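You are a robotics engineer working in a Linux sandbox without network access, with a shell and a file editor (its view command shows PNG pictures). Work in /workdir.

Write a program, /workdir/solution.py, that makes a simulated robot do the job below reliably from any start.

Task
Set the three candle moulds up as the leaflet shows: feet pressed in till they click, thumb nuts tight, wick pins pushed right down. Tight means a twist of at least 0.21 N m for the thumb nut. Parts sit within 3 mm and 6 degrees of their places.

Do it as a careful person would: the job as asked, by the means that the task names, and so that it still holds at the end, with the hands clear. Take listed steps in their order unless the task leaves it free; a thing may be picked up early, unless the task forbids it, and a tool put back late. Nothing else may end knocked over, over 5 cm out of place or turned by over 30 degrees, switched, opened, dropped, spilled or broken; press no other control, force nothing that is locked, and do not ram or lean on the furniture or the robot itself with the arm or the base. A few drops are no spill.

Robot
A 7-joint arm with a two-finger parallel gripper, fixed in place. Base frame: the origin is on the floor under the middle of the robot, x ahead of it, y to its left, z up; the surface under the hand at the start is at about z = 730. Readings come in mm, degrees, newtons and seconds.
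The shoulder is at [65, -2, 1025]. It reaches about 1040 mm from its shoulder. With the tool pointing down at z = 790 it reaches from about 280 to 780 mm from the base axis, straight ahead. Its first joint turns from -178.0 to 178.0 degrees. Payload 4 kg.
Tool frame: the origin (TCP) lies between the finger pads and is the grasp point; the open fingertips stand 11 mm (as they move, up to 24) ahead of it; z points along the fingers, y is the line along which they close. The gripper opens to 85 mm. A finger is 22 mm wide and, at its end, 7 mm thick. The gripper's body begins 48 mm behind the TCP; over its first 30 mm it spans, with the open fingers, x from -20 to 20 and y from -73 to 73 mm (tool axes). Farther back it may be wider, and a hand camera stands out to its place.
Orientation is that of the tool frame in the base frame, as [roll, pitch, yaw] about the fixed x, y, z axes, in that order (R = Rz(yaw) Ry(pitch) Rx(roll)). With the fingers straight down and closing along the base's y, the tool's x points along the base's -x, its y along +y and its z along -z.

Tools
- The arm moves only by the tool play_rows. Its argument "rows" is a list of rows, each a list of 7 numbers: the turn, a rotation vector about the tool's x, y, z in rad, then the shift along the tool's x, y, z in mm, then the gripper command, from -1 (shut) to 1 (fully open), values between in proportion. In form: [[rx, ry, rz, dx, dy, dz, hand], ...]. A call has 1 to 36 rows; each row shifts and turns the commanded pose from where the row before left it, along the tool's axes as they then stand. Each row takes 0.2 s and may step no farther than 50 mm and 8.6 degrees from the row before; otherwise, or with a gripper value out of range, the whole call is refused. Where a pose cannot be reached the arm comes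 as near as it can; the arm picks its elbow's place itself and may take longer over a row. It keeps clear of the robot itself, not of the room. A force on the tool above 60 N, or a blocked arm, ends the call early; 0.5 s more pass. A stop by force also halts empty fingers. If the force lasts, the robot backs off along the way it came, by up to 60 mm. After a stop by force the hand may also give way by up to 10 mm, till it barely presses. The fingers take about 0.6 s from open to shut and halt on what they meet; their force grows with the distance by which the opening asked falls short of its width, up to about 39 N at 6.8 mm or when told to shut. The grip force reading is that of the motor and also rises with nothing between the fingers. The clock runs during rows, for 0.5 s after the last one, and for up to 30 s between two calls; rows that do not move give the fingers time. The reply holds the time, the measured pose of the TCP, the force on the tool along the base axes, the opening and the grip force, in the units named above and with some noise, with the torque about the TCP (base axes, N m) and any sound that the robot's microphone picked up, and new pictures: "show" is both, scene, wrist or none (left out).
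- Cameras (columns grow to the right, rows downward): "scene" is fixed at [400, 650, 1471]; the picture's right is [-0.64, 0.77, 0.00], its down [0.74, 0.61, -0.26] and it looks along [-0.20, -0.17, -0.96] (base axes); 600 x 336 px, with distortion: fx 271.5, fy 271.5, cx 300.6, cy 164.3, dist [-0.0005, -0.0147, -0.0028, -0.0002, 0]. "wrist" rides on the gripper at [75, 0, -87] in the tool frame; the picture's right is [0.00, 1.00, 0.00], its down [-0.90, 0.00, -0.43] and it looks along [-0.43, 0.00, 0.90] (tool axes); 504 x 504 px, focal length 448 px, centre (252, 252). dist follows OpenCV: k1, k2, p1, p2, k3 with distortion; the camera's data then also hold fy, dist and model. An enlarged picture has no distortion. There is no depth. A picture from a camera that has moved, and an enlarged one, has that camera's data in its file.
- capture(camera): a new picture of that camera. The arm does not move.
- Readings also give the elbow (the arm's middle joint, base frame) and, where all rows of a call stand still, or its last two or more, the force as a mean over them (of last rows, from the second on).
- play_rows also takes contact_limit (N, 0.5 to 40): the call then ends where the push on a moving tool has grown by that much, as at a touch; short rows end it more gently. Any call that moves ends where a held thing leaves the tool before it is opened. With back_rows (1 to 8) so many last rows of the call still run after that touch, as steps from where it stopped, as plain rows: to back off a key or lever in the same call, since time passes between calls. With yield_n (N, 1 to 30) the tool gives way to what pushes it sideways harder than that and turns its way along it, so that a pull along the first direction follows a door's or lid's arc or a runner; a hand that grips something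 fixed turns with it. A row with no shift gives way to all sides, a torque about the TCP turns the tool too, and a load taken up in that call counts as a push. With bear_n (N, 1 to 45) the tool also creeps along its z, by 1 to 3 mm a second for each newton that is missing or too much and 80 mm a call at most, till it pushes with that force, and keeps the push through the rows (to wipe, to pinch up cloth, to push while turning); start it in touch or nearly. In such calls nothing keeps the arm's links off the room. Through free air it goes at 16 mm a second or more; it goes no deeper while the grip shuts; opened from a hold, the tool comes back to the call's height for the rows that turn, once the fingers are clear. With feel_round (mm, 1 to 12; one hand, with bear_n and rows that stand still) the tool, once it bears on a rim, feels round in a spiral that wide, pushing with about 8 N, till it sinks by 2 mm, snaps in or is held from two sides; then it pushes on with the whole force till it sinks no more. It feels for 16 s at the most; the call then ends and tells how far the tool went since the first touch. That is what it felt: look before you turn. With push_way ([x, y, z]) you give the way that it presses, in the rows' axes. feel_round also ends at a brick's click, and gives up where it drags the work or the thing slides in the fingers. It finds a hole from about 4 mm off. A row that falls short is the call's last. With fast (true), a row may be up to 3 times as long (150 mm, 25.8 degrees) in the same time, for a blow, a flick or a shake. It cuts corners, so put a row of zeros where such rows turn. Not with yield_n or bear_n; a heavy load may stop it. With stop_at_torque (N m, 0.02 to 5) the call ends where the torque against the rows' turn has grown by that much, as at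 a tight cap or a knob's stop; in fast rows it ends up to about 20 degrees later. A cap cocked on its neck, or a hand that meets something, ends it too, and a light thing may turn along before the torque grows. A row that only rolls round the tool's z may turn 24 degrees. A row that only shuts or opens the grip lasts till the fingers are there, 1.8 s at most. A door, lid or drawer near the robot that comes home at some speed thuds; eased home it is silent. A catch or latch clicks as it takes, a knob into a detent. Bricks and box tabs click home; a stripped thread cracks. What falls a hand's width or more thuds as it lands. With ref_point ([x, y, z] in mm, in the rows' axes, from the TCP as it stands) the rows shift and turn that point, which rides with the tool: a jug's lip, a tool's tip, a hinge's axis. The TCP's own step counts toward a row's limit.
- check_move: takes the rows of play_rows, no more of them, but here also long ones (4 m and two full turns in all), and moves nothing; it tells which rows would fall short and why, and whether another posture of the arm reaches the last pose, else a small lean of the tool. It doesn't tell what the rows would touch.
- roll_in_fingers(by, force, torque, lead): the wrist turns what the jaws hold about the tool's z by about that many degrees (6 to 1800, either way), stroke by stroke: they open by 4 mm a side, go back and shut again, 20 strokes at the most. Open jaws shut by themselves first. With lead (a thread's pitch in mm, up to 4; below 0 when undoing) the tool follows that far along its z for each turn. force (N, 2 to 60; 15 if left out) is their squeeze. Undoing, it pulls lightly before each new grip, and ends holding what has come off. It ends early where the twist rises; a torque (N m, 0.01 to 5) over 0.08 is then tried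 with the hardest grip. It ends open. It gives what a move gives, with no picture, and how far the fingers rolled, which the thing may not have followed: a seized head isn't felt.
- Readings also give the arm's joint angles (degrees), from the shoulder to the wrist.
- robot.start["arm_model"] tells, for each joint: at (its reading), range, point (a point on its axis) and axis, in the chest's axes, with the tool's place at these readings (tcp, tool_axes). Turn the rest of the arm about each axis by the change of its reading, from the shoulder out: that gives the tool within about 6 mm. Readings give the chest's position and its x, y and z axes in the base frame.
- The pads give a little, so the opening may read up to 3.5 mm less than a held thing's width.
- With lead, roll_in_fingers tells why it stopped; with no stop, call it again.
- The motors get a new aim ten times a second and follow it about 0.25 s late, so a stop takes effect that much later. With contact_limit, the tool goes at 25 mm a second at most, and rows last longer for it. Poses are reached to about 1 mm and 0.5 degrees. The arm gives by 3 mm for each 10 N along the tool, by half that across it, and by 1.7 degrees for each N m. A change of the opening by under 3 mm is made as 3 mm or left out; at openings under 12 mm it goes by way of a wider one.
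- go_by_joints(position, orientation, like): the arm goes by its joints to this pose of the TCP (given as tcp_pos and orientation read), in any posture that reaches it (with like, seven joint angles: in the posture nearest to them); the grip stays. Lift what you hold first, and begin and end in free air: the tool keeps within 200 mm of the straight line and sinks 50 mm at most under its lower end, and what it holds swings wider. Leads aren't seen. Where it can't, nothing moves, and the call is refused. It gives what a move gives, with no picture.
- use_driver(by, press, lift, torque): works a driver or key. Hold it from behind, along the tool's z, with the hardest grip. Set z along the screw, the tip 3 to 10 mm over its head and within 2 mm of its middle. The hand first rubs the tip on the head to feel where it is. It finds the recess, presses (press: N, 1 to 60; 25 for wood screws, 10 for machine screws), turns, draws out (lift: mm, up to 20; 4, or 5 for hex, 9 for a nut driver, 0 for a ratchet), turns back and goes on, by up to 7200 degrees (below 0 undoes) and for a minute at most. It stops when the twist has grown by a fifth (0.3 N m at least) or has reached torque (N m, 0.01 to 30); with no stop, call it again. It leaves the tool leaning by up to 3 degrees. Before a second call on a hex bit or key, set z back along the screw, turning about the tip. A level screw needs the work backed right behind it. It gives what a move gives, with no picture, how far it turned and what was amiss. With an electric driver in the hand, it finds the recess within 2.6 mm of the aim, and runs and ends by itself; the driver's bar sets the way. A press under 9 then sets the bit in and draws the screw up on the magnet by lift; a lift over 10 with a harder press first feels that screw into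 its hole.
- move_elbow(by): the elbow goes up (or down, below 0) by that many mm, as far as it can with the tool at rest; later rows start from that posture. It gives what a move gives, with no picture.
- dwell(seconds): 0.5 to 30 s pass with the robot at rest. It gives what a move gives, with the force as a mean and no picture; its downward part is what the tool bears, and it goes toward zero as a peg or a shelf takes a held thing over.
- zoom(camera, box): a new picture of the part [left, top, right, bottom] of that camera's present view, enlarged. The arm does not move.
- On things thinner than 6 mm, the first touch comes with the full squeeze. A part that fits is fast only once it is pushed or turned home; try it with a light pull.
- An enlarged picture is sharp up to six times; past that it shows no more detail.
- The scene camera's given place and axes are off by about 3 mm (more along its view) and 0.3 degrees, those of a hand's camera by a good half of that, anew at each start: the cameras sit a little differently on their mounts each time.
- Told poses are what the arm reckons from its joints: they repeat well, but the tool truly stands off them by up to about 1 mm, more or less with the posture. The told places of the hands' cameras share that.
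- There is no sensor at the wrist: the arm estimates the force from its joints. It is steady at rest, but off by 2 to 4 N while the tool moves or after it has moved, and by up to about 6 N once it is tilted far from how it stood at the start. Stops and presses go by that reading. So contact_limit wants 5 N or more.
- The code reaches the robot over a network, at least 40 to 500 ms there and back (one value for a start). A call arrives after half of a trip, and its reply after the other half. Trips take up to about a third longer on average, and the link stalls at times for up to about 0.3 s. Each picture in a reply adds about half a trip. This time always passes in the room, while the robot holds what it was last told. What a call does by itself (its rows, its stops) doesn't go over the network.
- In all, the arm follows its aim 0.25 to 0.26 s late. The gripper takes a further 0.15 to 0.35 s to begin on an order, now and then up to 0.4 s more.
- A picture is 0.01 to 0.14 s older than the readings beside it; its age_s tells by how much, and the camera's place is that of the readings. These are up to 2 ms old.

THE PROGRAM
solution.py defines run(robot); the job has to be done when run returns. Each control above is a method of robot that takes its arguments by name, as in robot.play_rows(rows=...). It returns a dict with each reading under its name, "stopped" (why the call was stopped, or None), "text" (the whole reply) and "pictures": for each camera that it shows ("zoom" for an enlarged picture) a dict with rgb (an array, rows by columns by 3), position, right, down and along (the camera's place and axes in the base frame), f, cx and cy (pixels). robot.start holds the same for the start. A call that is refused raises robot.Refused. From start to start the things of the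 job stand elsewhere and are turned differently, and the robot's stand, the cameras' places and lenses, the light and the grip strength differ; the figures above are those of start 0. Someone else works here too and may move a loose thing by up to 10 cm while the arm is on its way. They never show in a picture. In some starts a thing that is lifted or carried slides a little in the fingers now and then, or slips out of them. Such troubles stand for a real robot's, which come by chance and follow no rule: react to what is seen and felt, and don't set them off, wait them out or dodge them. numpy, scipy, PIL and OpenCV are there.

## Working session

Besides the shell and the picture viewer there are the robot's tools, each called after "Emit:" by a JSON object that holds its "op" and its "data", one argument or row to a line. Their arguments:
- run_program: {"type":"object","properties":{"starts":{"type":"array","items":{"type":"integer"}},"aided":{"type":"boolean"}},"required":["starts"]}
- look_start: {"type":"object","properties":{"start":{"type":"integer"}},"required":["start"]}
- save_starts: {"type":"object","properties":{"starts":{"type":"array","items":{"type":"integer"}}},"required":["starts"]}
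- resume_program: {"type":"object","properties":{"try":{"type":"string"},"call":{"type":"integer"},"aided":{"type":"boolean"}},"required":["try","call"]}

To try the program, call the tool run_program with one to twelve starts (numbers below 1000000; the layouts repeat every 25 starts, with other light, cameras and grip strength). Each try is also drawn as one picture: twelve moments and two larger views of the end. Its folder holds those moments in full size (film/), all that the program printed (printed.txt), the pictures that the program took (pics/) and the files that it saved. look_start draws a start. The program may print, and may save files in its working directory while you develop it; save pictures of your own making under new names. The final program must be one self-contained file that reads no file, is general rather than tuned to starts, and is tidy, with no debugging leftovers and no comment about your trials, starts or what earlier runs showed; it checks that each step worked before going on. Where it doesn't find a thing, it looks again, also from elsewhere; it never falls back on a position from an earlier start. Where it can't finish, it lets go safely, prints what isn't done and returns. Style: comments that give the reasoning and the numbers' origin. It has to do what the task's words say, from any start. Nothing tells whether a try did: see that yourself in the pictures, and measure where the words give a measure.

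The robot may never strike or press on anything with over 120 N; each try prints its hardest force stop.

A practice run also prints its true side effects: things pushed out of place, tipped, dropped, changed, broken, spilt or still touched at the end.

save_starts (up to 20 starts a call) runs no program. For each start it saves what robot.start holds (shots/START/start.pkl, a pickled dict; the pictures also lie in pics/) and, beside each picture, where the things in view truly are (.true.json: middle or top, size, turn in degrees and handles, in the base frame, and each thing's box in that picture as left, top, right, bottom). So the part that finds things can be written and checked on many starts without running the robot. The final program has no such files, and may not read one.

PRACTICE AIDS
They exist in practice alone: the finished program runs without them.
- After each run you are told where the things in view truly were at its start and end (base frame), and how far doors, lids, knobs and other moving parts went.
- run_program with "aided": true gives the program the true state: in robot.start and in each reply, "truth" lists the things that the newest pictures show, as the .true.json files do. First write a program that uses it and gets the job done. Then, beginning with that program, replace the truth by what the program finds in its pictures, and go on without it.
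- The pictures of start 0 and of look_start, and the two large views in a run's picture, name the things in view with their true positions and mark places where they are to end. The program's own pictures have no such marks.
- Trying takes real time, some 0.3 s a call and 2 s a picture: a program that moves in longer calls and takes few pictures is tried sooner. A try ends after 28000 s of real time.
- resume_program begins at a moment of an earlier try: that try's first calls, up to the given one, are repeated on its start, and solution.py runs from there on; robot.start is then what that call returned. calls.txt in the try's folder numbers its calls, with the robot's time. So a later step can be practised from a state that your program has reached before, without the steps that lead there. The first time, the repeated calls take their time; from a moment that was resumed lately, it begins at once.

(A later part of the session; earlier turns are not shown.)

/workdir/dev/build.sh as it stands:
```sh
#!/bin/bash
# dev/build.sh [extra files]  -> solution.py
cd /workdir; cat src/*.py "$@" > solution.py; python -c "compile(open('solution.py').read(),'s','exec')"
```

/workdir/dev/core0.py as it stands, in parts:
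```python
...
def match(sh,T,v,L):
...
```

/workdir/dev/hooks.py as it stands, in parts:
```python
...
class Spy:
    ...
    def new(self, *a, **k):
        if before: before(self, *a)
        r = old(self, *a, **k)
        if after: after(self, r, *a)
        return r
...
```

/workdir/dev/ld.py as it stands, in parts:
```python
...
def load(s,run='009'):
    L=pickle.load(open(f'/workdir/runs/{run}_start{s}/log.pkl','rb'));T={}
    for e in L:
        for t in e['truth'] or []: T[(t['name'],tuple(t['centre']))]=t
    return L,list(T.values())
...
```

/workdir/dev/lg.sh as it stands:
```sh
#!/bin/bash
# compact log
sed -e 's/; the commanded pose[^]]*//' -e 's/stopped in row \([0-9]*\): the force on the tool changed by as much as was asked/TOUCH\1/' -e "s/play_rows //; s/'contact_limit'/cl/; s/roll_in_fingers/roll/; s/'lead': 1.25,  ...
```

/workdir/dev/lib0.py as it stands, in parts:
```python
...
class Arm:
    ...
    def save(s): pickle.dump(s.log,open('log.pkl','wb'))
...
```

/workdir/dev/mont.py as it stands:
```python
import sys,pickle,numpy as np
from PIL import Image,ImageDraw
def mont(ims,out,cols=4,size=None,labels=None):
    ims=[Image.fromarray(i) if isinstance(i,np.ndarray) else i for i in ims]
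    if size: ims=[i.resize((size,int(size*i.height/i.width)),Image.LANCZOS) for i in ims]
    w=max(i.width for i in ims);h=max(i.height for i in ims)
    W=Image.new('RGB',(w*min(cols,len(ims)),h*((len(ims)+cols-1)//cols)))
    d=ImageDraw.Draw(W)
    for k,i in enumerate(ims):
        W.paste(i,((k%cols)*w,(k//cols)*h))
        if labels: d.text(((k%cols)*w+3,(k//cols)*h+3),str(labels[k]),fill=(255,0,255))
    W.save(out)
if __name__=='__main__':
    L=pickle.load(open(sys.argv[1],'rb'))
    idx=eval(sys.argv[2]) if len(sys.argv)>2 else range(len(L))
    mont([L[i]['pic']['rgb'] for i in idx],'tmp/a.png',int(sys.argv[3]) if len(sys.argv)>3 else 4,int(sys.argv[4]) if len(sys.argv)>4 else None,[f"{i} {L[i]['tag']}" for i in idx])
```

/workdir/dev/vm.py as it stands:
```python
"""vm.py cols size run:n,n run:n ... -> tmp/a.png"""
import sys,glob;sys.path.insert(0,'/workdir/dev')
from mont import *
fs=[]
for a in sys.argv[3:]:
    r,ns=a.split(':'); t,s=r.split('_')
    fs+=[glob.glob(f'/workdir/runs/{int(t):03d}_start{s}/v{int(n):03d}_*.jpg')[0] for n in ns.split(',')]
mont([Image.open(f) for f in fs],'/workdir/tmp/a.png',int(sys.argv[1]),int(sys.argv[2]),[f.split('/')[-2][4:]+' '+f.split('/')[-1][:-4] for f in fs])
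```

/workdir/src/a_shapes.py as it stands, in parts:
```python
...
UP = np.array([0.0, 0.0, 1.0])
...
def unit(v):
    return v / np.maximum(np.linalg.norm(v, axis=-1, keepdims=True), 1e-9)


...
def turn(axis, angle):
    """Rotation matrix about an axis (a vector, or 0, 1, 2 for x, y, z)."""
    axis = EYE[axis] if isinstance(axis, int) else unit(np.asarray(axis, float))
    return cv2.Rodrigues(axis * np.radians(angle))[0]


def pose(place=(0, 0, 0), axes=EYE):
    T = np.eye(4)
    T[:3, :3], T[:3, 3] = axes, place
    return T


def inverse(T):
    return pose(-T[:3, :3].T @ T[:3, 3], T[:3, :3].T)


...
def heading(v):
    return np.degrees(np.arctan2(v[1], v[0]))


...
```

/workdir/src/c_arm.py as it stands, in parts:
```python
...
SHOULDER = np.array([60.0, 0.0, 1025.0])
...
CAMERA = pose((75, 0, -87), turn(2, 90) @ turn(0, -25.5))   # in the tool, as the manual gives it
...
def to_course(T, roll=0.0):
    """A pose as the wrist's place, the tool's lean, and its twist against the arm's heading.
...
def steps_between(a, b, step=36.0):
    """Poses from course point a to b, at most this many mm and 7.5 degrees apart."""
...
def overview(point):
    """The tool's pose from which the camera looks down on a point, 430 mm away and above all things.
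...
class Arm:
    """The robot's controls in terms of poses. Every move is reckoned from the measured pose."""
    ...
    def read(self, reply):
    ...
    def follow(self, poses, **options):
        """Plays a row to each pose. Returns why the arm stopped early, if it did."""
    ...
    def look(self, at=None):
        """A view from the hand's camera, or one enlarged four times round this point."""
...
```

View /workdir/tmp/a.png

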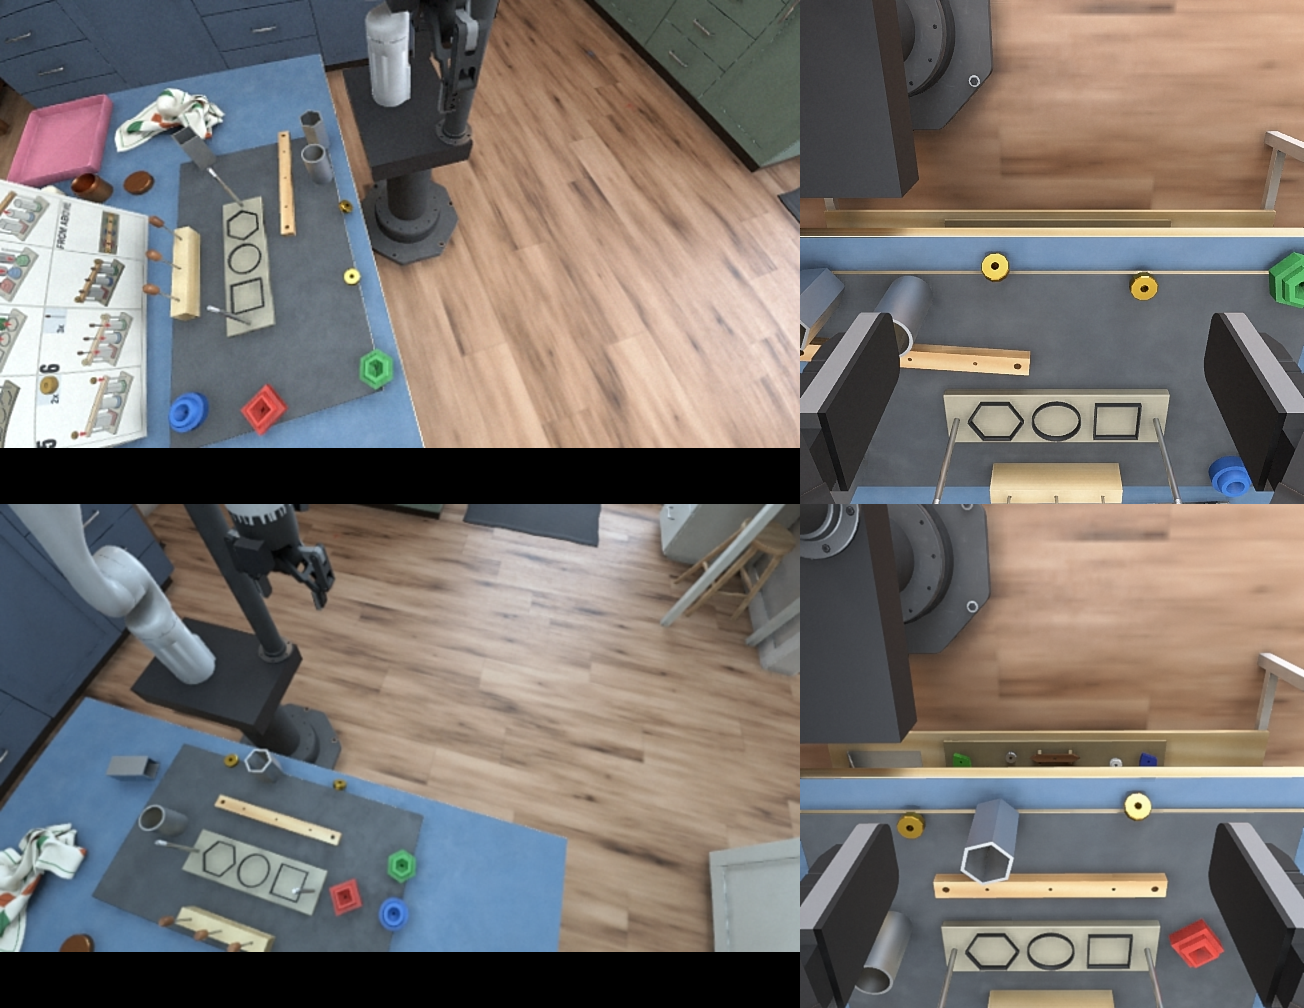

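```bash
cd /workdir && cat > tmp/jj2.py <<'E'
exec(open('dev/ld.py').read())
from scipy.spatial.transform import Rotation
for d in sorted(sum([glob.glob(f'runs/{a}*') for a in sys.argv[1:]],[])):
    try: L=open(d+'/arm.txt').readlines()
    except: continue
    J=[];H=[]
    for l in L:
        m=re.match(r'(\d+) (\w+) (\d+) (\S+) (\[.*?\]) (\[.*?\]) (\[.*?\]) (\[.*?\]) (\S+) (\[.*?\]) (.*)',l)
        J.append(eval(m[10])); T=pose(eval(m[5]),Rotation.from_euler('xyz',eval(m[6]),degrees=True).as_matrix()); w=to_course(T)[:3]-SHOULDER; H.append([heading(w),np.hypot(*w[:2])])
    J=np.array(J);H=np.array(H); k=H[:,0].argmax()
    print(d[5:],'j1',J[0,0],J[:,0].min(),J[:,0].max(),'heading',H[0,0].round(),H[:,0].min().round(),H[k].round(),J[k,:3], 'BODY' if any('body' in l for l in L) else '')
E
python tmp/jj2.py 029 035 043 027 | cut -c1-150; python - <<'E'
import pickle,glob,numpy as np
import json
for f in sorted(glob.glob('/workdir/shots/*/start.pkl'))[:60]:
    s=pickle.load(open(f,'rb')); print(f.split('/')[-2],np.round(s['tcp_pos']).astype(int).tolist(),round(s['joint angles'][0]),end='; ')
E
```

```text
027_start100 j1 52.2 16.2 89.0 heading 54.0 -1.0 [ 72. 584.] [88.4 57.  32.2] 
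027_start103 j1 -140.5 -147.6 -86.7 heading -8.0 -12.0 [ 65. 425.] [ -95.5  -19.3 -148.4] 
027_start104 j1 55.3 -26.2 97.2 heading 59.0 6.0 [ 75. 552.] [97.2 50.7 41.7] 
027_start105 j1 34.7 -33.0 69.4 heading 42.0 -25.0 [ 69. 417.] [64.7 16.1 -5.2] 
027_start106 j1 82.4 23.3 101.4 heading 85.0 11.0 [ 92. 358.] [93.5  7.6  2. ] 
027_start107 j1 45.6 8.1 94.8 heading 48.0 5.0 [ 70. 690.] [ 64.4  67.3 -19.8] 
027_start108 j1 -7.8 -7.8 70.7 heading 17.0 5.0 [ 71. 667.] [70.7 62.4  0.6] 
027_start109 j1 -21.8 -51.5 71.3 heading 10.0 -17.0 [ 75. 473.] [ 54.9  42.9 -31.4] 
027_start111 j1 86.6 44.2 102.5 heading 88.0 5.0 [ 92. 357.] [96.6  7.4  5.7] 
027_start112 j1 18.1 18.1 72.2 heading 31.0 -8.0 [ 73. 256.] [64.5 -6.9 -7.1] 
027_start113 j1 125.5 -0.4 136.5 heading -2.0 -38.0 [ 85. 699.] [99.  78.6 61. ] 
027_start115 j1 77.7 29.3 94.3 heading 79.0 -1.0 [ 92. 359.] [94.3  7.6  3. ] 
029_start110 j1 -30.5 -30.5 56.3 heading 11.0 4.0 [ 69. 612.] [ 52.3  59.6 -39.4] 
029_start116 j1 47.8 -42.2 71.6 heading 52.0 -38.0 [ 57. 390.] [61.7 12.   6.6] 
029_start117 j1 32.1 -41.8 129.8 heading 42.0 -35.0 [ 72. 478.] [104.6  60.3  55.6] 
029_start119 j1 87.8 16.9 92.8 heading 89.0 5.0 [ 92. 358.] [92.8  7.6  1.2] 
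029_start121 j1 44.6 -43.2 88.6 heading 45.0 -14.0 [ 74. 593.] [ 67.2  52.  -13.6] 
029_start123 j1 16.4 12.6 91.5 heading 30.0 8.0 [ 85. 519.] [91.5 44.5 10.4] 
029_start124 j1 59.0 -49.0 82.2 heading 60.0 -23.0 [ 72. 689.] [77.3 65.9 17.9] 
029_start129 j1 -5.0 -23.0 84.9 heading 24.0 7.0 [ 75. 556.] [84.9 46.5 18.9] 
029_start132 j1 65.3 10.0 83.6 heading 68.0 -1.0 [ 70. 691.] [77.2 67.  26.3] 
029_start136 j1 -33.1 -33.1 81.8 heading 11.0 -12.0 [ 98. 303.] [ 81.8  37.5 -21.9] 
029_start137 j1 -3.9 -17.4 73.4 heading 19.0 10.0 [ 80. 653.] [ 69.5  62.3 -28.2] 
029_start140 j1 -4.3 -4.3 175.4 heading 25.0 -31.0 [ 62. 441.] [73.5 19.4 17.1] 
035_start129 j1 -5.0 -16.5 89.4 heading 24.0 10.0 [ 75. 553.] [89.4 47.3 27. ] 
035_start140 j1 -4.3 -8.6 56.4 heading 25.0 -31.0 [ 64. 359.] [ 40.    9.4 -27.7] 
035_start150 j1 31.2 13.4 82.2 heading 41.0 -0.0 [ 72. 589.] [82.1 50.5 19.8] 
035_start151 j1 0.5 -56.5 59.6 heading -13.0 -38.0 [ 66. 453.] [ 45.7  24.3 -31. ] 
035_start152 j1 63.4 -22.9 111.7 heading 66.0 6.0 [ 83. 399.] [111.7  45.3  42.2] 
035_start153 j1 76.2 15.6 92.0 heading 80.0 -0.0 [ 92. 358.] [92.   7.7  0.2] 
035_start155 j1 -31.8 -35.8 65.4 heading -0.0 -23.0 [ 69. 414.] [ 35.   22.1 -48.2] 
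035_start156 j1 -3.0 -3.0 97.6 heading 26.0 10.0 [ 84. 357.] [97.6 31.9 19. ] 
035_start158 j1 34.8 16.6 80.7 heading 42.0 5.0 [ 71. 666.] [78.5 63.  22.5] 
035_start159 j1 89.6 -21.3 108.7 heading 91.0 -17.0 [ 92. 359.] [ 77.3   8.5 -16.5] 
035_start164 j1 40.3 13.8 88.4 heading 42.0 1.0 [ 94. 311.] [88.4 33.1 -7.6] 
035_start170 j1 61.7 37.3 109.8 heading 64.0 21.0 [109. 616.] [109.   57.9   0.1] 
043_start140 j1 -4.3 -4.3 55.3 heading 25.0 0.0 [ 61. 440.] [ 41.5  21.8 -28.2] 
043_start152 j1 63.4 21.9 109.5 heading 66.0 5.0 [ 95. 465.] [98.2 43.7  5.7] 
043_start202 j1 4.5 4.5 100.5 heading 28.0 6.0 [ 95. 468.] [98.5 44.6  5.5] 
043_start211 j1 84.0 84.0 85.7 heading 85.0 85.0 [ 86. 365.] [85.7  7.7 -0.4] BODY
043_start213 j1 55.8 -4.7 97.2 heading 59.0 -0.0 [ 84. 701.] [97.2 77.2 54.4] 
043_start218 j1 -46.8 -51.9 64.6 heading 1.0 -12.0 [ 81. 431.] [ 58.5  43.  -34.5] 
043_start222 j1 -33.3 -45.9 45.9 heading 11.0 -47.0 [ 49. 487.] [45.7 41.3 -4.4] 
043_start227 j1 91.0 91.0 94.4 heading 91.0 91.0 [ 92. 362.] [94.4  7.   3.3] BODY
043_start232 j1 72.3 15.5 100.4 heading 73.0 2.0 [ 73. 438.] [72.3 17.6 -0.7] 
043_start237 j1 50.1 -0.3 93.2 heading 46.0 -9.0 [ 80. 654.] [81.  59.5  2.9] 
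043_start242 j1 47.5 -6.8 86.0 heading 48.0 -33.0 [ 66. 360.] [70.5  7.7  5.5] 
043_start249 j1 14.6 -59.5 71.5 heading -9.0 -23.0 [ 73. 690.] [ 67.5  67.3 -18.3] 
0 [245, 389, 1033] 65; 1 [340, 309, 1033] 46; 10 [457, 265, 1063] 23; 11 [460, -4, 1060] 128; 12 [194, 417, 1017] 72; 13 [152, 434, 1022] 76; 14 [202, 414, 1039] 70; 15 [251, 361, 995] 61; 16 [320, 330, 1057] 50; 17 [476, -261, 1008] -14; 18 [418, 190, 1087] 4; 19 [335, 314, 1040] 47; 2 [115, 416, 1102] 84; 20 [106, 447, 1023] 84; 21 [322, 353, 1032] 53; 22 [453, 79, 1083] -33; 23 [413, 202, 1012] 4; 24 [160, 431, 1026] 77; 25 [333, 317, 1049] 47; 26 [331, 359, 1061] 53; 27 [447, 82, 1100] -29; 28 [449, -65, 1066] -140; 29 [102, 440, 1012] 83; 3 [488, 32, 1004] -40; 30 [544, 5, 1015] -29; 31 [375, 187, 1075] -3; 32 [314, 279, 1017] 42; 33 [458, -36, 1028] 123; 34 [304, 345, 1021] 54; 35 [316, 335, 1006] 52; 36 [492, -42, 1035] -49; 37 [333, 359, 1023] 52; 38 [460, 7, 1103] -48; 39 [377, 262, 1017] 29; 4 [494, -21, 1061] -46; 5 [512, 5, 1017] -36; 6 [235, 391, 1067] 64; 7 [292, 407, 997] 60; 8 [237, 394, 1051] 66; 9 [413, 201, 1040] 2; 
```

```bash
cd /workdir && dev/lg.sh 043_start237 170 | grep -n -A40 '== round tube' | head -70; ls runs/043_start237
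```

```text
72: 183 292 == round tube [289.7 433.7 739. ] y-3.7 t0.0 real 269s
73- 183 292 grasp (0.0, 0.0, 0.0, 0.0, 0.0) direct lean 0
74- 186 298 gate round tube 0.85 moved [ 0.1 -0. -0. ] tilt 0.0 v24
75- 192 306 took 47.6
76- 193 308 * {} [375.9, 426.9, 881.2] F [-1.5, -0.4, -2.1] w 6.8 [stopped in row 10: the held thing left the tool]
77- 193 308 !! TROUBLE Trouble(the round tube slipped out) check:1338 < travel:1348 < hover:1571 < put_in:1621 < install:1704 < finish:1834 < attend_to:1819
78- 200 318 find round tube 2 [(0.36, [371, 430, 762], 89), (0.36, [371, 430, 762], 89), (0.26, [387, 425, 783], 45), (0.25, [387, 354, 784], 46)] 6s [v25, v26]
79- 216 347 find round tube 8 [(0.62, [556, 871, 754], 88), (0.62, [556, 871, 754], 88), (0.6, [551, 31, 754], 87), (0.6, [551, 31, 754], 87)] 12s 
80- 220 363 find round tube 2 [(0.3, [555, 851, 753], 89), (0.3, [555, 851, 753], 89), (0.28, [549, 805, 759], 90), (0.27, [542, 884, 775], 45)] 5s [v27, v28]
81- 224 377 find round tube 2 [(0.41, [556, -38, 753], 89), (0.36, [556, -38, 752], 89), (0.35, [575, -34, 774], 16), (0.34, [542, 34, 754], 88)] 6s [v29, v30]
82- 228 388 find round tube 2 [(0.44, [618, -36, 760], 83), (0.43, [618, -36, 760], 83), (0.39, [603, 38, 759], 83), (0.39, [603, 38, 759], 83)] 6s [v31, v32]
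83- 232 399 find round tube 2 [(0.47, [708, 285, 755], 86), (0.43, [717, 258, 754], 87), (0.4, [723, 305, 754], 88), (0.4, [723, 305, 754], 88)] 7s [v33, v34]
84- 232 399 !! TROUBLE Trouble(there is no room to take the round tube) choose:1518 < take:1527 < install:1698 < finish:1834 < attend_to:1819
85- 237 424 find round tube 2 [(0.46, [831, 291, 754], 88), (0.42, [841, 292, 754], 88), (0.42, [710, 284, 754], 89), (0.41, [765, 266, 755], 89)] 6s [v35, v36]
86- 253 454 find round tube 8 [(0.6, [556, 871, 754], 88), (0.6, [556, 871, 754], 88), (0.59, [551, 31, 754], 87), (0.58, [551, 31, 754], 87)] 10s 
87- 257 468 find round tube 2 [(0.3, [555, 851, 754], 89), (0.3, [555, 851, 754], 89), (0.28, [546, 804, 761], 89), (0.27, [542, 884, 776], 45)] 5s [v37, v38]
88- 261 482 find round tube 2 [(0.36, [541, 32, 754], 88), (0.36, [541, 32, 754], 88), (0.36, [541, 32, 754], 88), (0.35, [557, -38, 754], 89)] 6s [v39, v40]
89- 265 493 find round tube 2 [(0.5, [722, 301, 759], 84), (0.5, [722, 301, 759], 84), (0.5, [722, 301, 759], 84), (0.48, [708, 285, 754], 86)] 6s [v41, v42]
90- 269 506 find round tube 2 [(0.36, [555, 34, 754], 90), (0.36, [555, 34, 754], 90), (0.33, [556, 36, 757], 87), (0.33, [556, 36, 757], 87)] 6s [v43, v44]
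91- 269 506 !! TROUBLE Trouble(there is no room to take the round tube) choose:1518 < take:1527 < install:1698 < finish:1834 < attend_to:1819
92- 274 526 find round tube 2 [(0.48, [835, 297, 754], 88), (0.4, [854, 159, 775], 25), (0.4, [854, 159, 775], 25), (0.4, [758, 287, 754], 88)] 6s [v45, v46]
93- 290 556 find round tube 8 [(0.63, [550, 31, 754], 87), (0.59, [555, 868, 758], 88), (0.59, [555, 868, 758], 88), (0.58, [551, 31, 754], 87)] 9s 
94- 294 573 find round tube 2 [(0.34, [540, 32, 758], 88), (0.34, [540, 32, 758], 88), (0.34, [540, 32, 758], 88), (0.34, [541, 32, 754], 88)] 6s [v47, v48]
95- 298 587 find round tube 2 [(0.36, [555, 851, 752], 89), (0.34, [555, 851, 752], 89), (0.31, [546, 805, 754], 87), (0.3, [544, 846, 776], 47)] 5s [v49, v50]
96- 302 602 find round tube 2 [(0.42, [617, -36, 762], 83), (0.41, [602, 38, 758], 83), (0.41, [602, 38, 758], 83), (0.39, [617, -36, 761], 83)] 6s [v51, v52]
97- 306 612 find round tube 2 [(0.43, [708, 285, 755], 86), (0.42, [830, 304, 752], 85), (0.42, [717, 258, 754], 86), (0.41, [723, 304, 754], 88)] 7s [v53, v54]
98- 322 644 find round tube 8 [(0.6, [556, 871, 754], 88), (0.6, [556, 871, 754], 88), (0.58, [551, 31, 754], 87), (0.57, [615, 39, 754], 87)] 10s 
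99- 326 658 find round tube 2 [(0.3, [555, 851, 752], 89), (0.3, [555, 851, 752], 89), (0.27, [542, 882, 776], 47), (0.27, [542, 806, 754], 89)] 5s [v55, v56]
100- 330 672 find round tube 2 [(0.39, [556, -37, 754], 89), (0.39, [556, -37, 754], 89), (0.39, [541, 32, 754], 88), (0.39, [541, 32, 754], 88)] 6s [v57, v58]
101- 334 684 find round tube 2 [(0.42, [603, 38, 759], 85), (0.42, [603, 38, 759], 85), (0.4, [618, -36, 758], 83), (0.28, [616, 35, 754], 87)] 6s [v59, v60]
102- 338 694 find round tube 2 [(0.51, [721, 304, 760], 84), (0.51, [721, 304, 760], 84), (0.51, [721, 304, 760], 84), (0.42, [713, 260, 752], 85)] 6s [v61, v62]
103- 338 694 !! TROUBLE Trouble(there is no room to take the round tube) choose:1518 < take:1527 < install:1698 < finish:1834 < attend_to:1819
104- 343 714 find round tube 2 [(0.45, [835, 295, 754], 90), (0.45, [835, 295, 754], 90), (0.41, [681, 468, 754], 87), (0.4, [723, 301, 760], 88)] 7s [v63, v64]
105- 359 745 find round tube 8 [(0.6, [556, 870, 754], 89), (0.6, [556, 870, 754], 89), (0.54, [550, 32, 759], 88), (0.54, [551, 31, 752], 87)] 9s 
106- 363 760 find round tube 2 [(0.33, [549, 805, 757], 90), (0.32, [555, 851, 752], 89), (0.32, [555, 851, 752], 89), (0.28, [542, 884, 776], 45)] 5s [v65, v66]
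107- 367 774 find round tube 2 [(0.35, [542, 31, 753], 88), (0.34, [557, -39, 751], 89), (0.33, [557, -39, 750], 89), (0.32, [541, 34, 754], 88)] 6s [v67, v68]
108- 371 786 find round tube 2 [(0.49, [722, 301, 759], 84), (0.42, [722, 301, 762], 84), (0.42, [722, 301, 762], 84), (0.4, [717, 258, 754], 87)] 6s [v69, v70]
109- 375 798 find round tube 2 [(0.41, [616, -35, 761], 83), (0.36, [551, 35, 754], 86), (0.36, [551, 35, 754], 86), (0.33, [616, 35, 754], 90)] 6s [v71, v72]
110- 375 798 == six-sided tube [326.9 230.7 739. ] y8.6 t0.0 real 673s
111- 375 798 grasp (0.0, 0.0, 0.0, 0.0, 0.0) direct lean 0
112- 378 808 gate six-sided tube 0.88 moved [-0.2 -0.1 0. ] tilt 0.0 v73
--
119: 398 833 == round tube [682.7 294.8 755.1] y100.0 t84.2 real 690s
120- 398 833 !! TROUBLE Trouble(there is no room to take the round tube) choose:1518 < take:1527 < install:1698 < finish:1834 < attend_to:1819
121- 404 851 find round tube 2 [(0.45, [835, 296, 756], 89), (0.4, [722, 301, 759], 83), (0.4, [756, 289, 754], 88), (0.39, [854, 163, 777], 25)] 8s [v77, v78]
122- 420 882 find round tube 8 [(0.6, [550, 31, 754], 87), (0.58, [551, 31, 754], 87), (0.58, [551, 31, 754], 87), (0.42, [555, 863, 755], 89)] 12s 
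123- 424 900 find round tube 2 [(0.32, [538, 41, 775], 17), (0.32, [538, 41, 775], 17), (0.3, [538, 41, 775], 17), (0.3, [542, 32, 754], 87)] 7s [v79, v80]
124- 428 915 find round tube 2 [(0.36, [556, 851, 752], 89), (0.3, [555, 851, 753], 89), (0.27, [559, 806, 754], 88), (0.27, [559, 806, 754], 88)] 5s [v81, v82]
125- 432 927 find round tube 2 [(0.49, [722, 304, 759], 84), (0.49, [722, 304, 759], 84), (0.49, [722, 304, 759], 84), (0.42, [709, 285, 755], 86)] 7s [v83, v84]
126- 436 940 find round tube 2 [(0.42, [616, -36, 759], 83), (0.4, [551, 35, 754], 85), (0.36, [555, 37, 758], 87), (0.35, [555, 36, 757], 88)] 7s [v85, v86]
127- 436 940 !! TROUBLE Trouble(there is no room to take the round tube) choose:1518 < take:1527 < install:1698 < finish:1834 < attend_to:1819
128- 441 959 find round tube 2 [(0.48, [823, 292, 754], 89), (0.48, [835, 295, 757], 89), (0.42, [723, 301, 759], 88), (0.39, [683, 468, 758], 86)] 9s [v87, v88]
129- 457 990 find round tube 8 [(0.6, [556, 870, 754], 88), (0.6, [556, 870, 754], 88), (0.48, [551, 33, 754], 87), (0.4, [553, 33, 754], 89)] 12s 
130- 461 1005 find round tube 2 [(0.3, [562, 806, 754], 88), (0.29, [555, 851, 754], 89), (0.29, [555, 851, 754], 89), (0.26, [542, 884, 776], 45)] 6s [v89, v90]
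131- 465 1020 find round tube 2 [(0.33, [541, 34, 754], 89), (0.33, [541, 34, 754], 89), (0.33, [562, 46, 754], 89), (0.33, [562, 46, 754], 89)] 11s [v91, v92]
132- 469 1031 find round tube 2 [(0.46, [829, 302, 756], 90), (0.42, [723, 305, 754], 87), (0.42, [723, 305, 754], 87), (0.42, [723, 305, 754], 87)] 10s [v93, v94]
133- 473 1043 find round tube 2 [(0.32, [567, 378, 767], 80), (0.32, [567, 378, 767], 80), (0.32, [567, 378, 767], 80), (0.26, [559, 451, 784], 15)] 5s [v95, v96]
134- 473 1043 !! TROUBLE Trouble(there is no room to take the round tube) choose:1518 < take:1527 < install:1698 < finish:1834 < attend_to:1819
135- 478 1063 find round tube 2 [(0.6, [753, 266, 754], 88), (0.6, [753, 266, 754], 88), (0.59, [741, 274, 753], 90), (0.46, [802, 291, 753], 89)] 9s [v97, v98]
136- 494 1094 find round tube 8 [(0.59, [550, 31, 757], 87), (0.57, [556, 868, 760], 88), (0.57, [556, 868, 760], 88), (0.54, [615, 35, 754], 86)] 12s 
137- 498 1113 find round tube 2 [(0.38, [557, -38, 752], 89), (0.38, [557, -38, 752], 89), (0.38, [557, -38, 751], 89), (0.32, [541, 34, 754], 88)] 6s [v99, v100]
138- 502 1127 find round tube 2 [(0.35, [546, 805, 754], 87), (0.3, [542, 882, 776], 47), (0.3, [555, 851, 753], 89), (0.3, [555, 851, 753], 89)] 5s [v101, v102]
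139- 506 1141 find round tube 2 [(0.41, [618, -36, 759], 82), (0.39, [618, -36, 760], 83), (0.38, [617, -36, 760], 83), (0.35, [615, 36, 755], 90)] 5s [v103, v104]
140- 510 1152 find round tube 2 [(0.43, [708, 285, 756], 86), (0.42, [723, 305, 754], 88), (0.42, [723, 305, 754], 88), (0.41, [710, 284, 751], 90)] 7s [v105, v106]
141- 526 1183 find round tube 8 [(0.6, [556, 871, 754], 88), (0.6, [556, 871, 754], 88), (0.59, [551, 31, 756], 87), (0.58, [551, 31, 758], 87)] 10s 
142- 530 1199 find round tube 2 [(0.31, [548, 805, 754], 89), (0.31, [555, 851, 753], 89), (0.31, [555, 851, 753], 89), (0.27, [542, 884, 775], 45)] 4s [v107, v108]
143- 534 1213 find round tube 2 [(0.32, [540, 33, 754], 88), (0.32, [540, 33, 754], 88), (0.32, [540, 33, 754], 88), (0.32, [541, 34, 754], 87)] 6s [v109, v110]
144- 538 1224 find round tube 2 [(0.38, [555, 34, 759], 85), (0.38, [555, 34, 759], 85), (0.38, [555, 34, 759], 85), (0.38, [550, 34, 754], 90)] 5s [v111, v112]
145- 542 1235 find round tube 2 [(0.52, [707, 402, 755], 87), (0.52, [707, 402, 755], 87), (0.52, [707, 402, 755], 87), (0.48, [715, 350, 755], 86)] 6s [v113, v114]
146- 542 1235 !! TROUBLE Trouble(there is no room to take the round tube) choose:1518 < take:1527 < install:1698 < finish:1834 < attend_to:1819
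arm.txt
calls.txt
film
film.png
log.txt
pics
printed.txt
solution.py
state_0029_foot.pkl
state_0078_foot.pkl
state_0127_foot.pkl
state_0160_tube.pkl
state_0183_tube.pkl
state_0375_tube.pkl
state_0398_tube.pkl
v001_gate.jpg
v002_held.jpg
v003_gate.jpg
v004_held.jpg
v005_held.jpg
v006_inspect.jpg
v007_inspect.jpg
v008_gate.jpg
v009_held.jpg
v010_gate.jpg
v011_held.jpg
v012_held.jpg
v013_inspect.jpg
v014_inspect.jpg
v015_gate.jpg
v016_held.jpg
v017_held.jpg
v018_inspect.jpg
v019_inspect.jpg
v020_gate.jpg
v021_held.jpg
v022_held.jpg
v023_inspect.jpg
v024_gate.jpg
v025_near.jpg
v026_near.jpg
v027_near.jpg
v028_near.jpg
v029_near.jpg
v030_near.jpg
v031_near.jpg
v032_near.jpg
v033_near.jpg
v034_near.jpg
v035_near.jpg
v036_near.jpg
v037_near.jpg
v038_near.jpg
v039_near.jpg
v040_near.jpg
v041_near.jpg
v042_near.jpg
v043_near.jpg
v044_near.jpg
v045_near.jpg
v046_near.jpg
v047_near.jpg
v048_near.jpg
v049_near.jpg
v050_near.jpg
v051_near.jpg
v052_near.jpg
v053_near.jpg
v054_near.jpg
v055_near.jpg
v056_near.jpg
v057_near.jpg
v058_near.jpg
v059_near.jpg
v060_near.jpg
v061_near.jpg
v062_near.jpg
v063_near.jpg
v064_near.jpg
v065_near.jpg
v066_near.jpg
v067_near.jpg
v068_near.jpg
v069_near.jpg
v070_near.jpg
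v071_near.jpg
v072_near.jpg
v073_gate.jpg
v074_held.jpg
v075_held.jpg
v076_inspect.jpg
v077_near.jpg
v078_near.jpg
v079_near.jpg
v080_near.jpg
v081_near.jpg
v082_near.jpg
v083_near.jpg
v084_near.jpg
v085_near.jpg
v086_near.jpg
v087_near.jpg
v088_near.jpg
v089_near.jpg
v090_near.jpg
v091_near.jpg
v092_near.jpg
v093_near.jpg
v094_near.jpg
v095_near.jpg
v096_near.jpg
v097_near.jpg
v098_near.jpg
v099_near.jpg
v100_near.jpg
v101_near.jpg
v102_near.jpg
v103_near.jpg
v104_near.jpg
v105_near.jpg
v106_near.jpg
v107_near.jpg
v108_near.jpg
v109_near.jpg
v110_near.jpg
v111_near.jpg
v112_near.jpg
v113_near.jpg
v114_near.jpg
v115_near.jpg
v116_near.jpg
views_0021.pkl
views_0216.pkl
views_0253.pkl
views_0290.pkl
views_0322.pkl
views_0359.pkl
views_0420.pkl
views_0457.pkl
views_0494.pkl
views_0526.pkl
```

```bash
cd /workdir && python dev/vm.py 2 500 43_237:25,26
```

```text
(no output)
```

View /workdir/tmp/a.png

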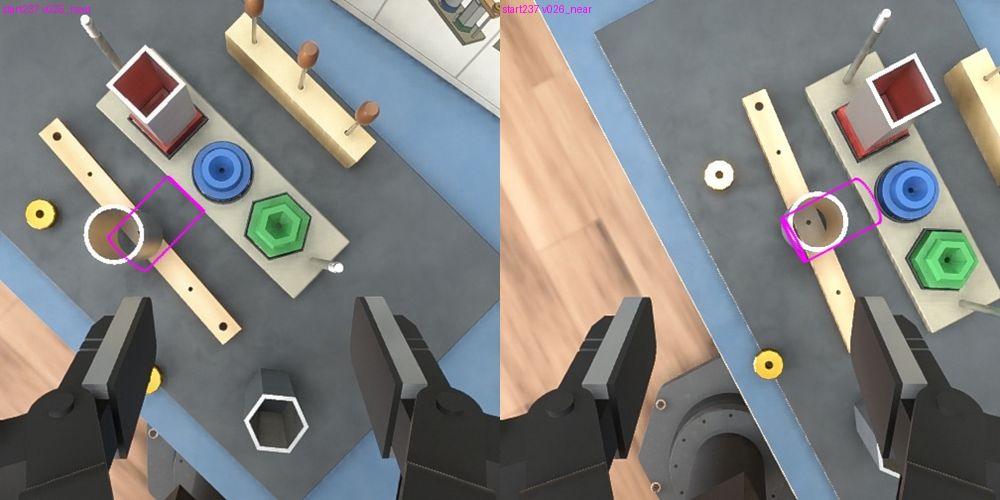

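```bash
cd /workdir && python - <<'E'
import glob,json,sys
sys.path.insert(0,'dev')
from PIL import Image,ImageDraw
runs=['043_start211','043_start227','027_start106','027_start111','027_start113','035_start152','035_start170','035_start159','029_start117','043_start202','043_start213','043_start232','029_start119','035_start153','029_start136']
W=Image.new('RGB',(3*480,5*269))
for i,r in enumerate(runs):
    f=f'runs/{r}/pics/000_scene'
    try:
        j=json.load(open(f+'.json')); im=Image.open(f+'.png').convert('RGB').resize((480,269))
    except Exception as e: print(r,e); continue
    ImageDraw.Draw(im).text((2,2),r+str([round(x) for x in j['position']]),fill=(255,255,0)); W.paste(im,(i%3*480,i//3*269)); print(r,j['position'])
W.save('tmp/a.png')
E
```

```text
043_start211 [220.0, 650.0, 1311.0]
043_start227 [400.0, 650.0, 1471.0]
027_start106 [400.0, 500.0, 1471.0]
027_start111 [400.0, 500.0, 1471.0]
027_start113 [50.0, 650.0, 1471.0]
035_start152 [400.0, 500.0, 1311.0]
035_start170 [400.0, -500.0, 1311.0]
035_start159 [400.0, 650.0, 1471.0]
029_start117 [400.0, 500.0, 1311.0]
043_start202 [50.0, 500.0, 1311.0]
043_start213 [400.0, 650.0, 1471.0]
043_start232 [220.0, 500.0, 1471.0]
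029_start119 [220.0, 650.0, 1311.0]
035_start153 [400.0, 650.0, 1311.0]
029_start136 [220.0, 650.0, 1311.0]
```

View /workdir/tmp/a.png

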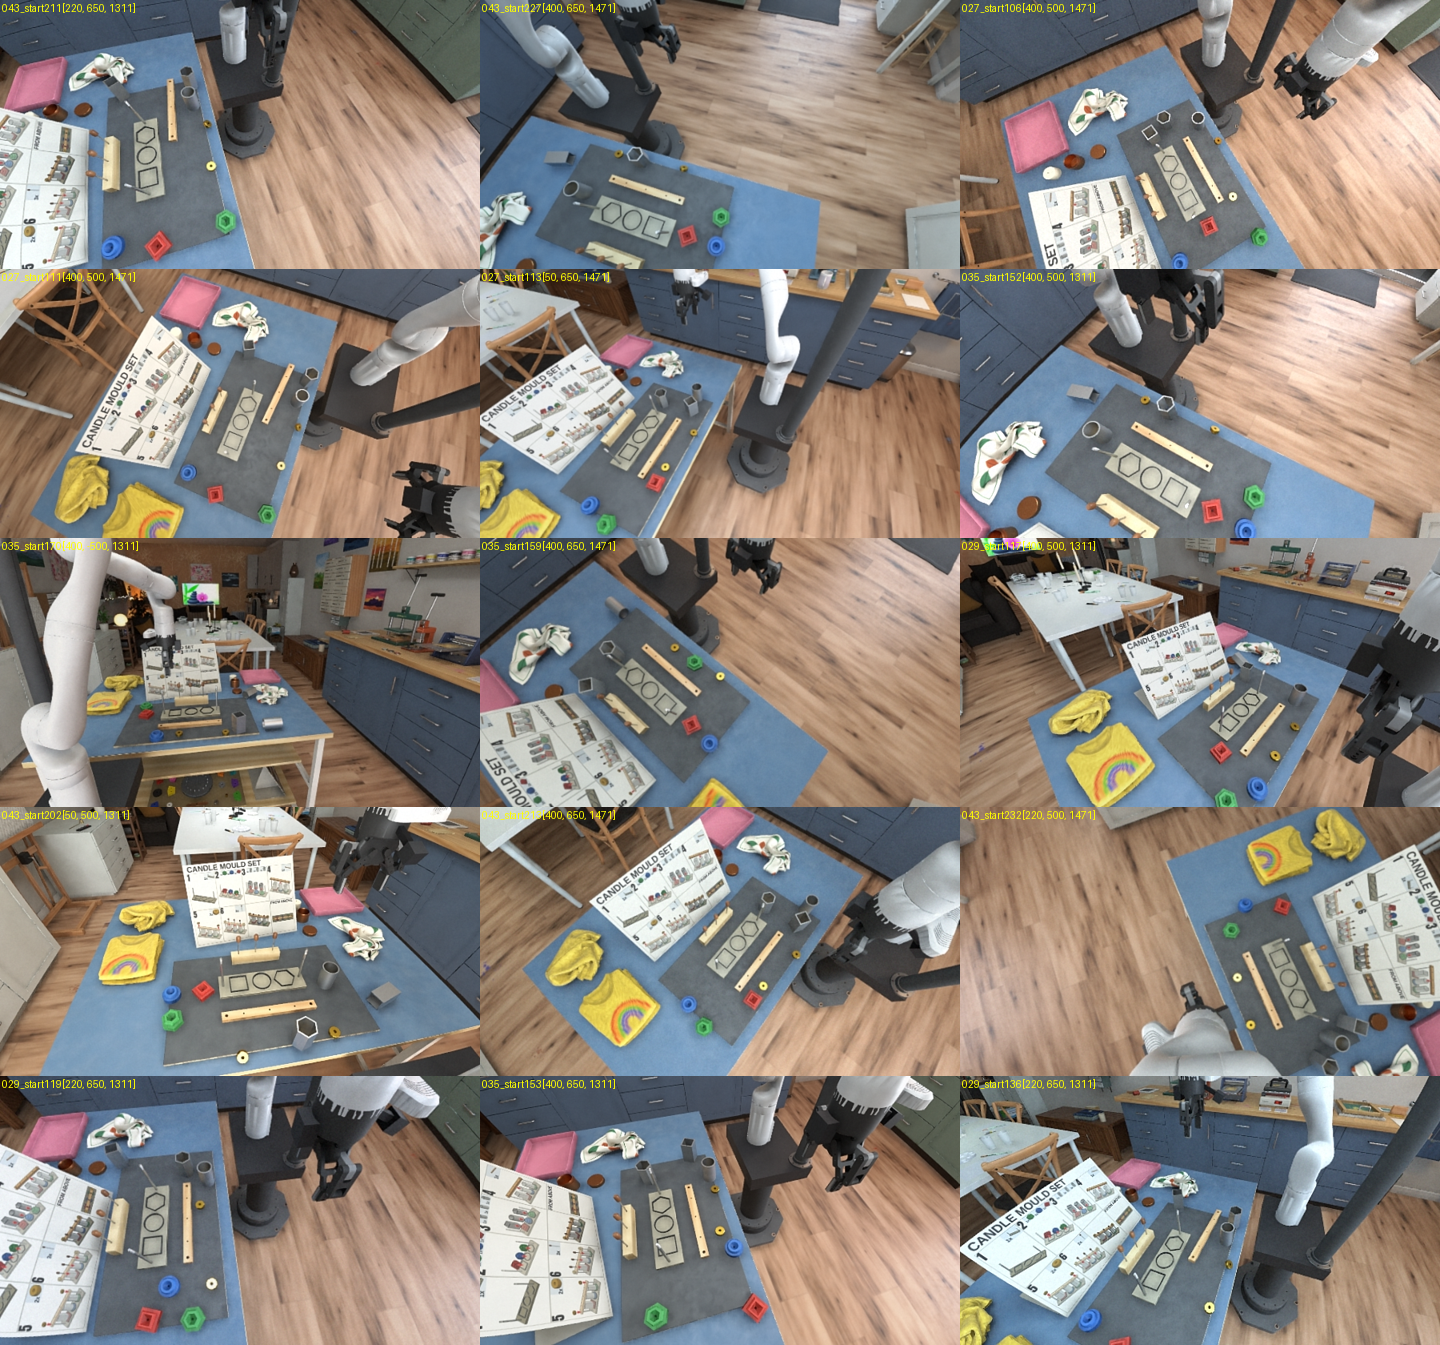

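```bash
cd /workdir && python - <<'E'
import glob,json,re
import numpy as np
for r in ['043_start211','029_start119','035_start153','029_start136','043_start227','035_start159','027_start106','027_start111','027_start115','035_start170']:
    j=json.load(open(f'runs/{r}/pics/000_scene.json')); print(r,{k:np.round(v,2).tolist() for k,v in j.items() if k in('position','along','f')})
    for l in open(f'runs/{r}/arm.txt').readlines()[:3]:
        m=re.match(r'(\d+) (\w+) (\d+) (\S+) (\[.*?\]) (\[.*?\]) (\[.*?\]) (\[.*?\]) (\S+) (\[.*?\]) (.*)',l); print('    ',m[1],m[3],m[5],m[6],m[10])
E
python - <<'E'
import json,glob
out=[]
for s in range(25):
    for f in glob.glob(f'/workdir/shots/{s}/pics/*.true.json')+glob.glob(f'/workdir/shots/{s+25}/pics/*.true.json'):
        j=json.load(open(f)); j=j if isinstance(j,list) else j.get('things',j)
        t=[t for t in j if t['name']=='mould base plate']
        if t: out.append((s,[round(x) for x in t[0]['centre'][:2]],round(t[0]['yaw']))); break
print(out)
E
```

```text
043_start211 {'position': [220.0, 650.0, 1311.0], 'along': [-0.13, -0.45, -0.88], 'f': 230.9}
     1 1 [94.1, 364.1, 1075.7] [180.0, 0.0, -180.0] [84.0, 7.7, -0.4, 92.6, 0.0, 79.6, 95.6]
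     2 18 [82.0, 397.5, 1077.8] [174.4, -2.6, 158.6] [85.7, 7.7, -0.4, 92.7, -0.8, 73.6, 72.6]
     3 1 [81.9, 397.4, 1077.9] [174.5, -2.6, 158.7] [85.7, 7.6, -0.4, 92.7, -0.8, 73.6, 72.7]
029_start119 {'position': [220.0, 650.0, 1311.0], 'along': [-0.06, -0.47, -0.88], 'f': 245.7}
     1 2 [66.8, 454.4, 1070.4] [180.0, 0.0, 179.8] [87.8, 19.9, -1.7, 77.6, 0.6, 82.5, 90.3]
     2 18 [42.3, 494.8, 1077.4] [-179.9, -26.2, 92.1] [92.8, 7.6, 1.2, 98.4, -0.6, 47.8, 0.8]
     4 12 [260.6, 451.3, 1078.6] [179.7, -26.3, 66.2] [75.3, 7.2, 10.7, 98.8, -2.1, 47.8, 2.1]
035_start153 {'position': [400.0, 650.0, 1311.0], 'along': [-0.14, -0.52, -0.84], 'f': 246.9}
     1 3 [140.7, 437.7, 1071.0] [179.9, 0.0, 180.0] [76.2, 18.6, -4.5, 79.4, 1.4, 81.9, 99.2]
     2 18 [42.5, 495.2, 1077.2] [-180.0, -26.3, 92.1] [92.0, 7.7, 0.2, 98.4, -0.2, 47.7, 0.4]
     4 12 [261.2, 451.6, 1077.6] [179.8, -26.3, 66.1] [79.3, 7.3, 15.3, 98.9, -3.3, 47.7, 3.2]
029_start136 {'position': [220.0, 650.0, 1311.0], 'along': [0.25, -0.7, -0.67], 'f': 230.9}
     1 1 [453.6, 75.5, 1092.6] [180.0, 0.0, -180.0] [-33.1, 23.3, -65.8, 82.7, 21.2, 87.5, 148.1]
     2 29 [540.7, 119.9, 1078.1] [180.0, -26.4, 14.0] [-12.8, 9.6, -31.4, 97.6, 8.6, 48.0, -7.3]
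     4 12 [544.4, -103.6, 1078.3] [179.7, -26.0, -11.8] [-30.9, 9.0, -22.0, 97.3, 6.0, 48.5, -4.9]
043_start227 {'position': [400.0, 650.0, 1471.0], 'along': [-0.42, -0.13, -0.9], 'f': 254.0}
     1 1 [51.5, 372.7, 1079.4] [179.9, 0.0, 180.0] [91.0, 8.5, -0.1, 91.0, 0.0, 80.4, 88.9]
     2 18 [45.2, 472.2, 1100.1] [173.6, -19.8, 110.5] [94.2, 7.1, 3.2, 92.6, -0.9, 59.6, 18.6]
     3 1 [45.2, 472.2, 1100.1] [173.6, -19.8, 110.5] [94.2, 7.1, 3.2, 92.6, -0.9, 59.6, 18.6]
035_start159 {'position': [400.0, 650.0, 1471.0], 'along': [-0.22, -0.19, -0.96], 'f': 263.0}
     1 4 [55.8, 455.9, 1070.6] [179.9, 0.0, -180.0] [89.6, 20.0, -1.1, 77.4, 0.4, 82.5, 89.3]
     2 18 [43.3, 495.2, 1078.0] [-179.9, -26.2, 92.0] [77.3, 8.5, -16.5, 97.7, 3.7, 48.0, -3.0]
     4 12 [261.5, 452.6, 1078.8] [-179.9, -26.3, 65.8] [60.5, 7.8, -6.1, 98.0, 1.2, 47.9, -1.0]
027_start106 {'position': [400.0, 500.0, 1471.0], 'along': [-0.15, -0.27, -0.95], 'f': 234.9}
     1 1 [98.4, 413.2, 1070.2] [180.0, 0.0, -180.0] [82.4, 14.6, -2.7, 85.1, 0.7, 80.4, 94.8]
     2 18 [43.0, 495.1, 1078.4] [179.9, -26.3, 92.1] [93.5, 7.6, 2.0, 98.3, -0.4, 47.8, 0.6]
     4 12 [260.9, 452.0, 1077.7] [-179.9, -26.2, 66.1] [79.7, 7.4, 16.2, 98.8, -4.1, 48.0, 4.0]
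027_start111 {'position': [400.0, 500.0, 1471.0], 'along': [0.11, -0.28, -0.95], 'f': 240.9}
     1 2 [76.5, 453.5, 1070.2] [179.8, 0.0, 179.9] [86.6, 19.7, -1.7, 77.9, 0.5, 82.3, 91.7]
     2 18 [43.3, 494.2, 1078.0] [180.0, -26.3, 91.9] [96.6, 7.4, 5.7, 98.6, -1.5, 47.7, 1.6]
     4 12 [261.8, 454.5, 1077.8] [-179.8, -26.2, 66.1] [83.7, 7.9, 20.9, 98.4, -5.6, 48.2, 5.3]
027_start115 {'position': [400.0, 650.0, 1471.0], 'along': [0.2, -0.26, -0.95], 'f': 255.3}
     1 2 [147.6, 435.7, 1070.1] [179.8, 0.0, 179.9] [77.7, 18.4, -1.0, 79.8, 0.2, 81.7, 101.2]
     2 21 [261.6, 452.7, 1078.0] [-180.0, -26.0, 65.9] [81.9, 7.6, 18.6, 98.5, -4.4, 48.3, 4.1]
     4 12 [43.1, 495.4, 1078.4] [179.9, -26.2, 92.1] [94.3, 7.6, 3.0, 98.2, -0.8, 48.0, 1.0]
035_start170 {'position': [400.0, -500.0, 1311.0], 'along': [0.16, 0.93, -0.34], 'f': 287.3}
     1 4 [260.6, 411.8, 1070.2] [179.9, 0.0, -180.0] [61.7, 20.4, -3.2, 76.9, 1.1, 82.6, 115.2]
     2 21 [262.1, 452.6, 1078.0] [179.9, -26.1, 66.1] [77.2, 7.6, 13.2, 98.4, -3.2, 48.1, 3.1]
     4 7 [295.3, 434.3, 1077.8] [180.0, -26.5, 61.4] [74.3, 7.1, 14.8, 99.2, -3.4, 47.4, 3.1]
[(0, [450, 320], -90), (1, [500, 370], -90), (3, [500, 320], -90), (4, [450, 420], -90), (5, [450, 320], -90), (6, [450, 420], -90), (7, [500, 370], -90), (8, [500, 370], -90), (9, [450, 370], -90), (10, [550, 370], -90), (12, [450, 420], -90), (13, [500, 420], -90), (14, [450, 370], -90), (15, [550, 320], -90), (16, [550, 220], -90), (17, [600, 70], -90), (18, [500, 420], -90), (19, [450, 370], -90), (20, [330, 500], 0), (21, [500, 370], -90), (22, [600, 70], -90), (23, [450, 420], -90)]
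```

Emit:
{"op": "save_starts", "data": {
  "starts": [211,227,119,159,170]
}}

```text
shots/211: start.pkl, pics/000_scene.true.json, pics/000_wrist.true.json
shots/227: start.pkl, pics/000_scene.true.json, pics/000_wrist.true.json
shots/119: start.pkl, pics/000_scene.true.json, pics/000_wrist.true.json
shots/159: start.pkl, pics/000_scene.true.json, pics/000_wrist.true.json
shots/170: start.pkl, pics/000_scene.true.json, pics/000_wrist.true.json
```

```bash
cd /workdir && cat > tmp/x5.py <<'E'

def run(robot):
    from PIL import Image
    arm = Arm(robot)
    def rows_for(poses):
        rows=[]
        for A, B in itertools.pairwise([arm.tool] + poses):
            step = inverse(A) @ B
            rows.append([*map(float, Rotation.from_matrix(step[:3, :3]).as_rotvec()), *map(float, step[:3, 3]), 1.0])
        return rows
    print(robot.start['text'][:1500])
    goal = overview(SHOULDER + turn(2, 92) @ [570, 0, 0])
    a, b = to_course(arm.tool, arm.roll), to_course(goal)
    b[2] = a[2]
    r = robot.check_move(rows=rows_for(steps_between(a, b)))
    print(r.keys()); print(r['text'])
    # look at the robot's own mast from the front
    arm.follow(steps_between(a, to_course(overview(np.array([600., 0, 730])))))
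    print(arm.stopped, arm.joints)
    for k, (P, at) in enumerate([([450, -250, 1150], [0, 300, 1450]), ([480, -200, 1200], [300, 500, 1500])]):
        z = unit(np.array(at, float) - P); y = unit(np.cross(UP, z)); x = np.cross(y, z)
        Rc = np.c_[-y, -np.cross(y, z) * -1, z]
        Rc = np.c_[unit(np.cross(z, UP)), np.cross(z, unit(np.cross(z, UP))), z]
        R = Rc @ CAMERA[:3, :3].T
        try:
            rep = robot.go_by_joints(position=list(map(float, P)), orientation=Rotation.from_matrix(R).as_euler('xyz', degrees=True).tolist())
            arm.read(rep); print(rep['text'][:300])
            arm.look()
        except robot.Refused as e:
            print('refused', e)
E
dev/build.sh tmp/x5.py
```

```text
(no output)
```

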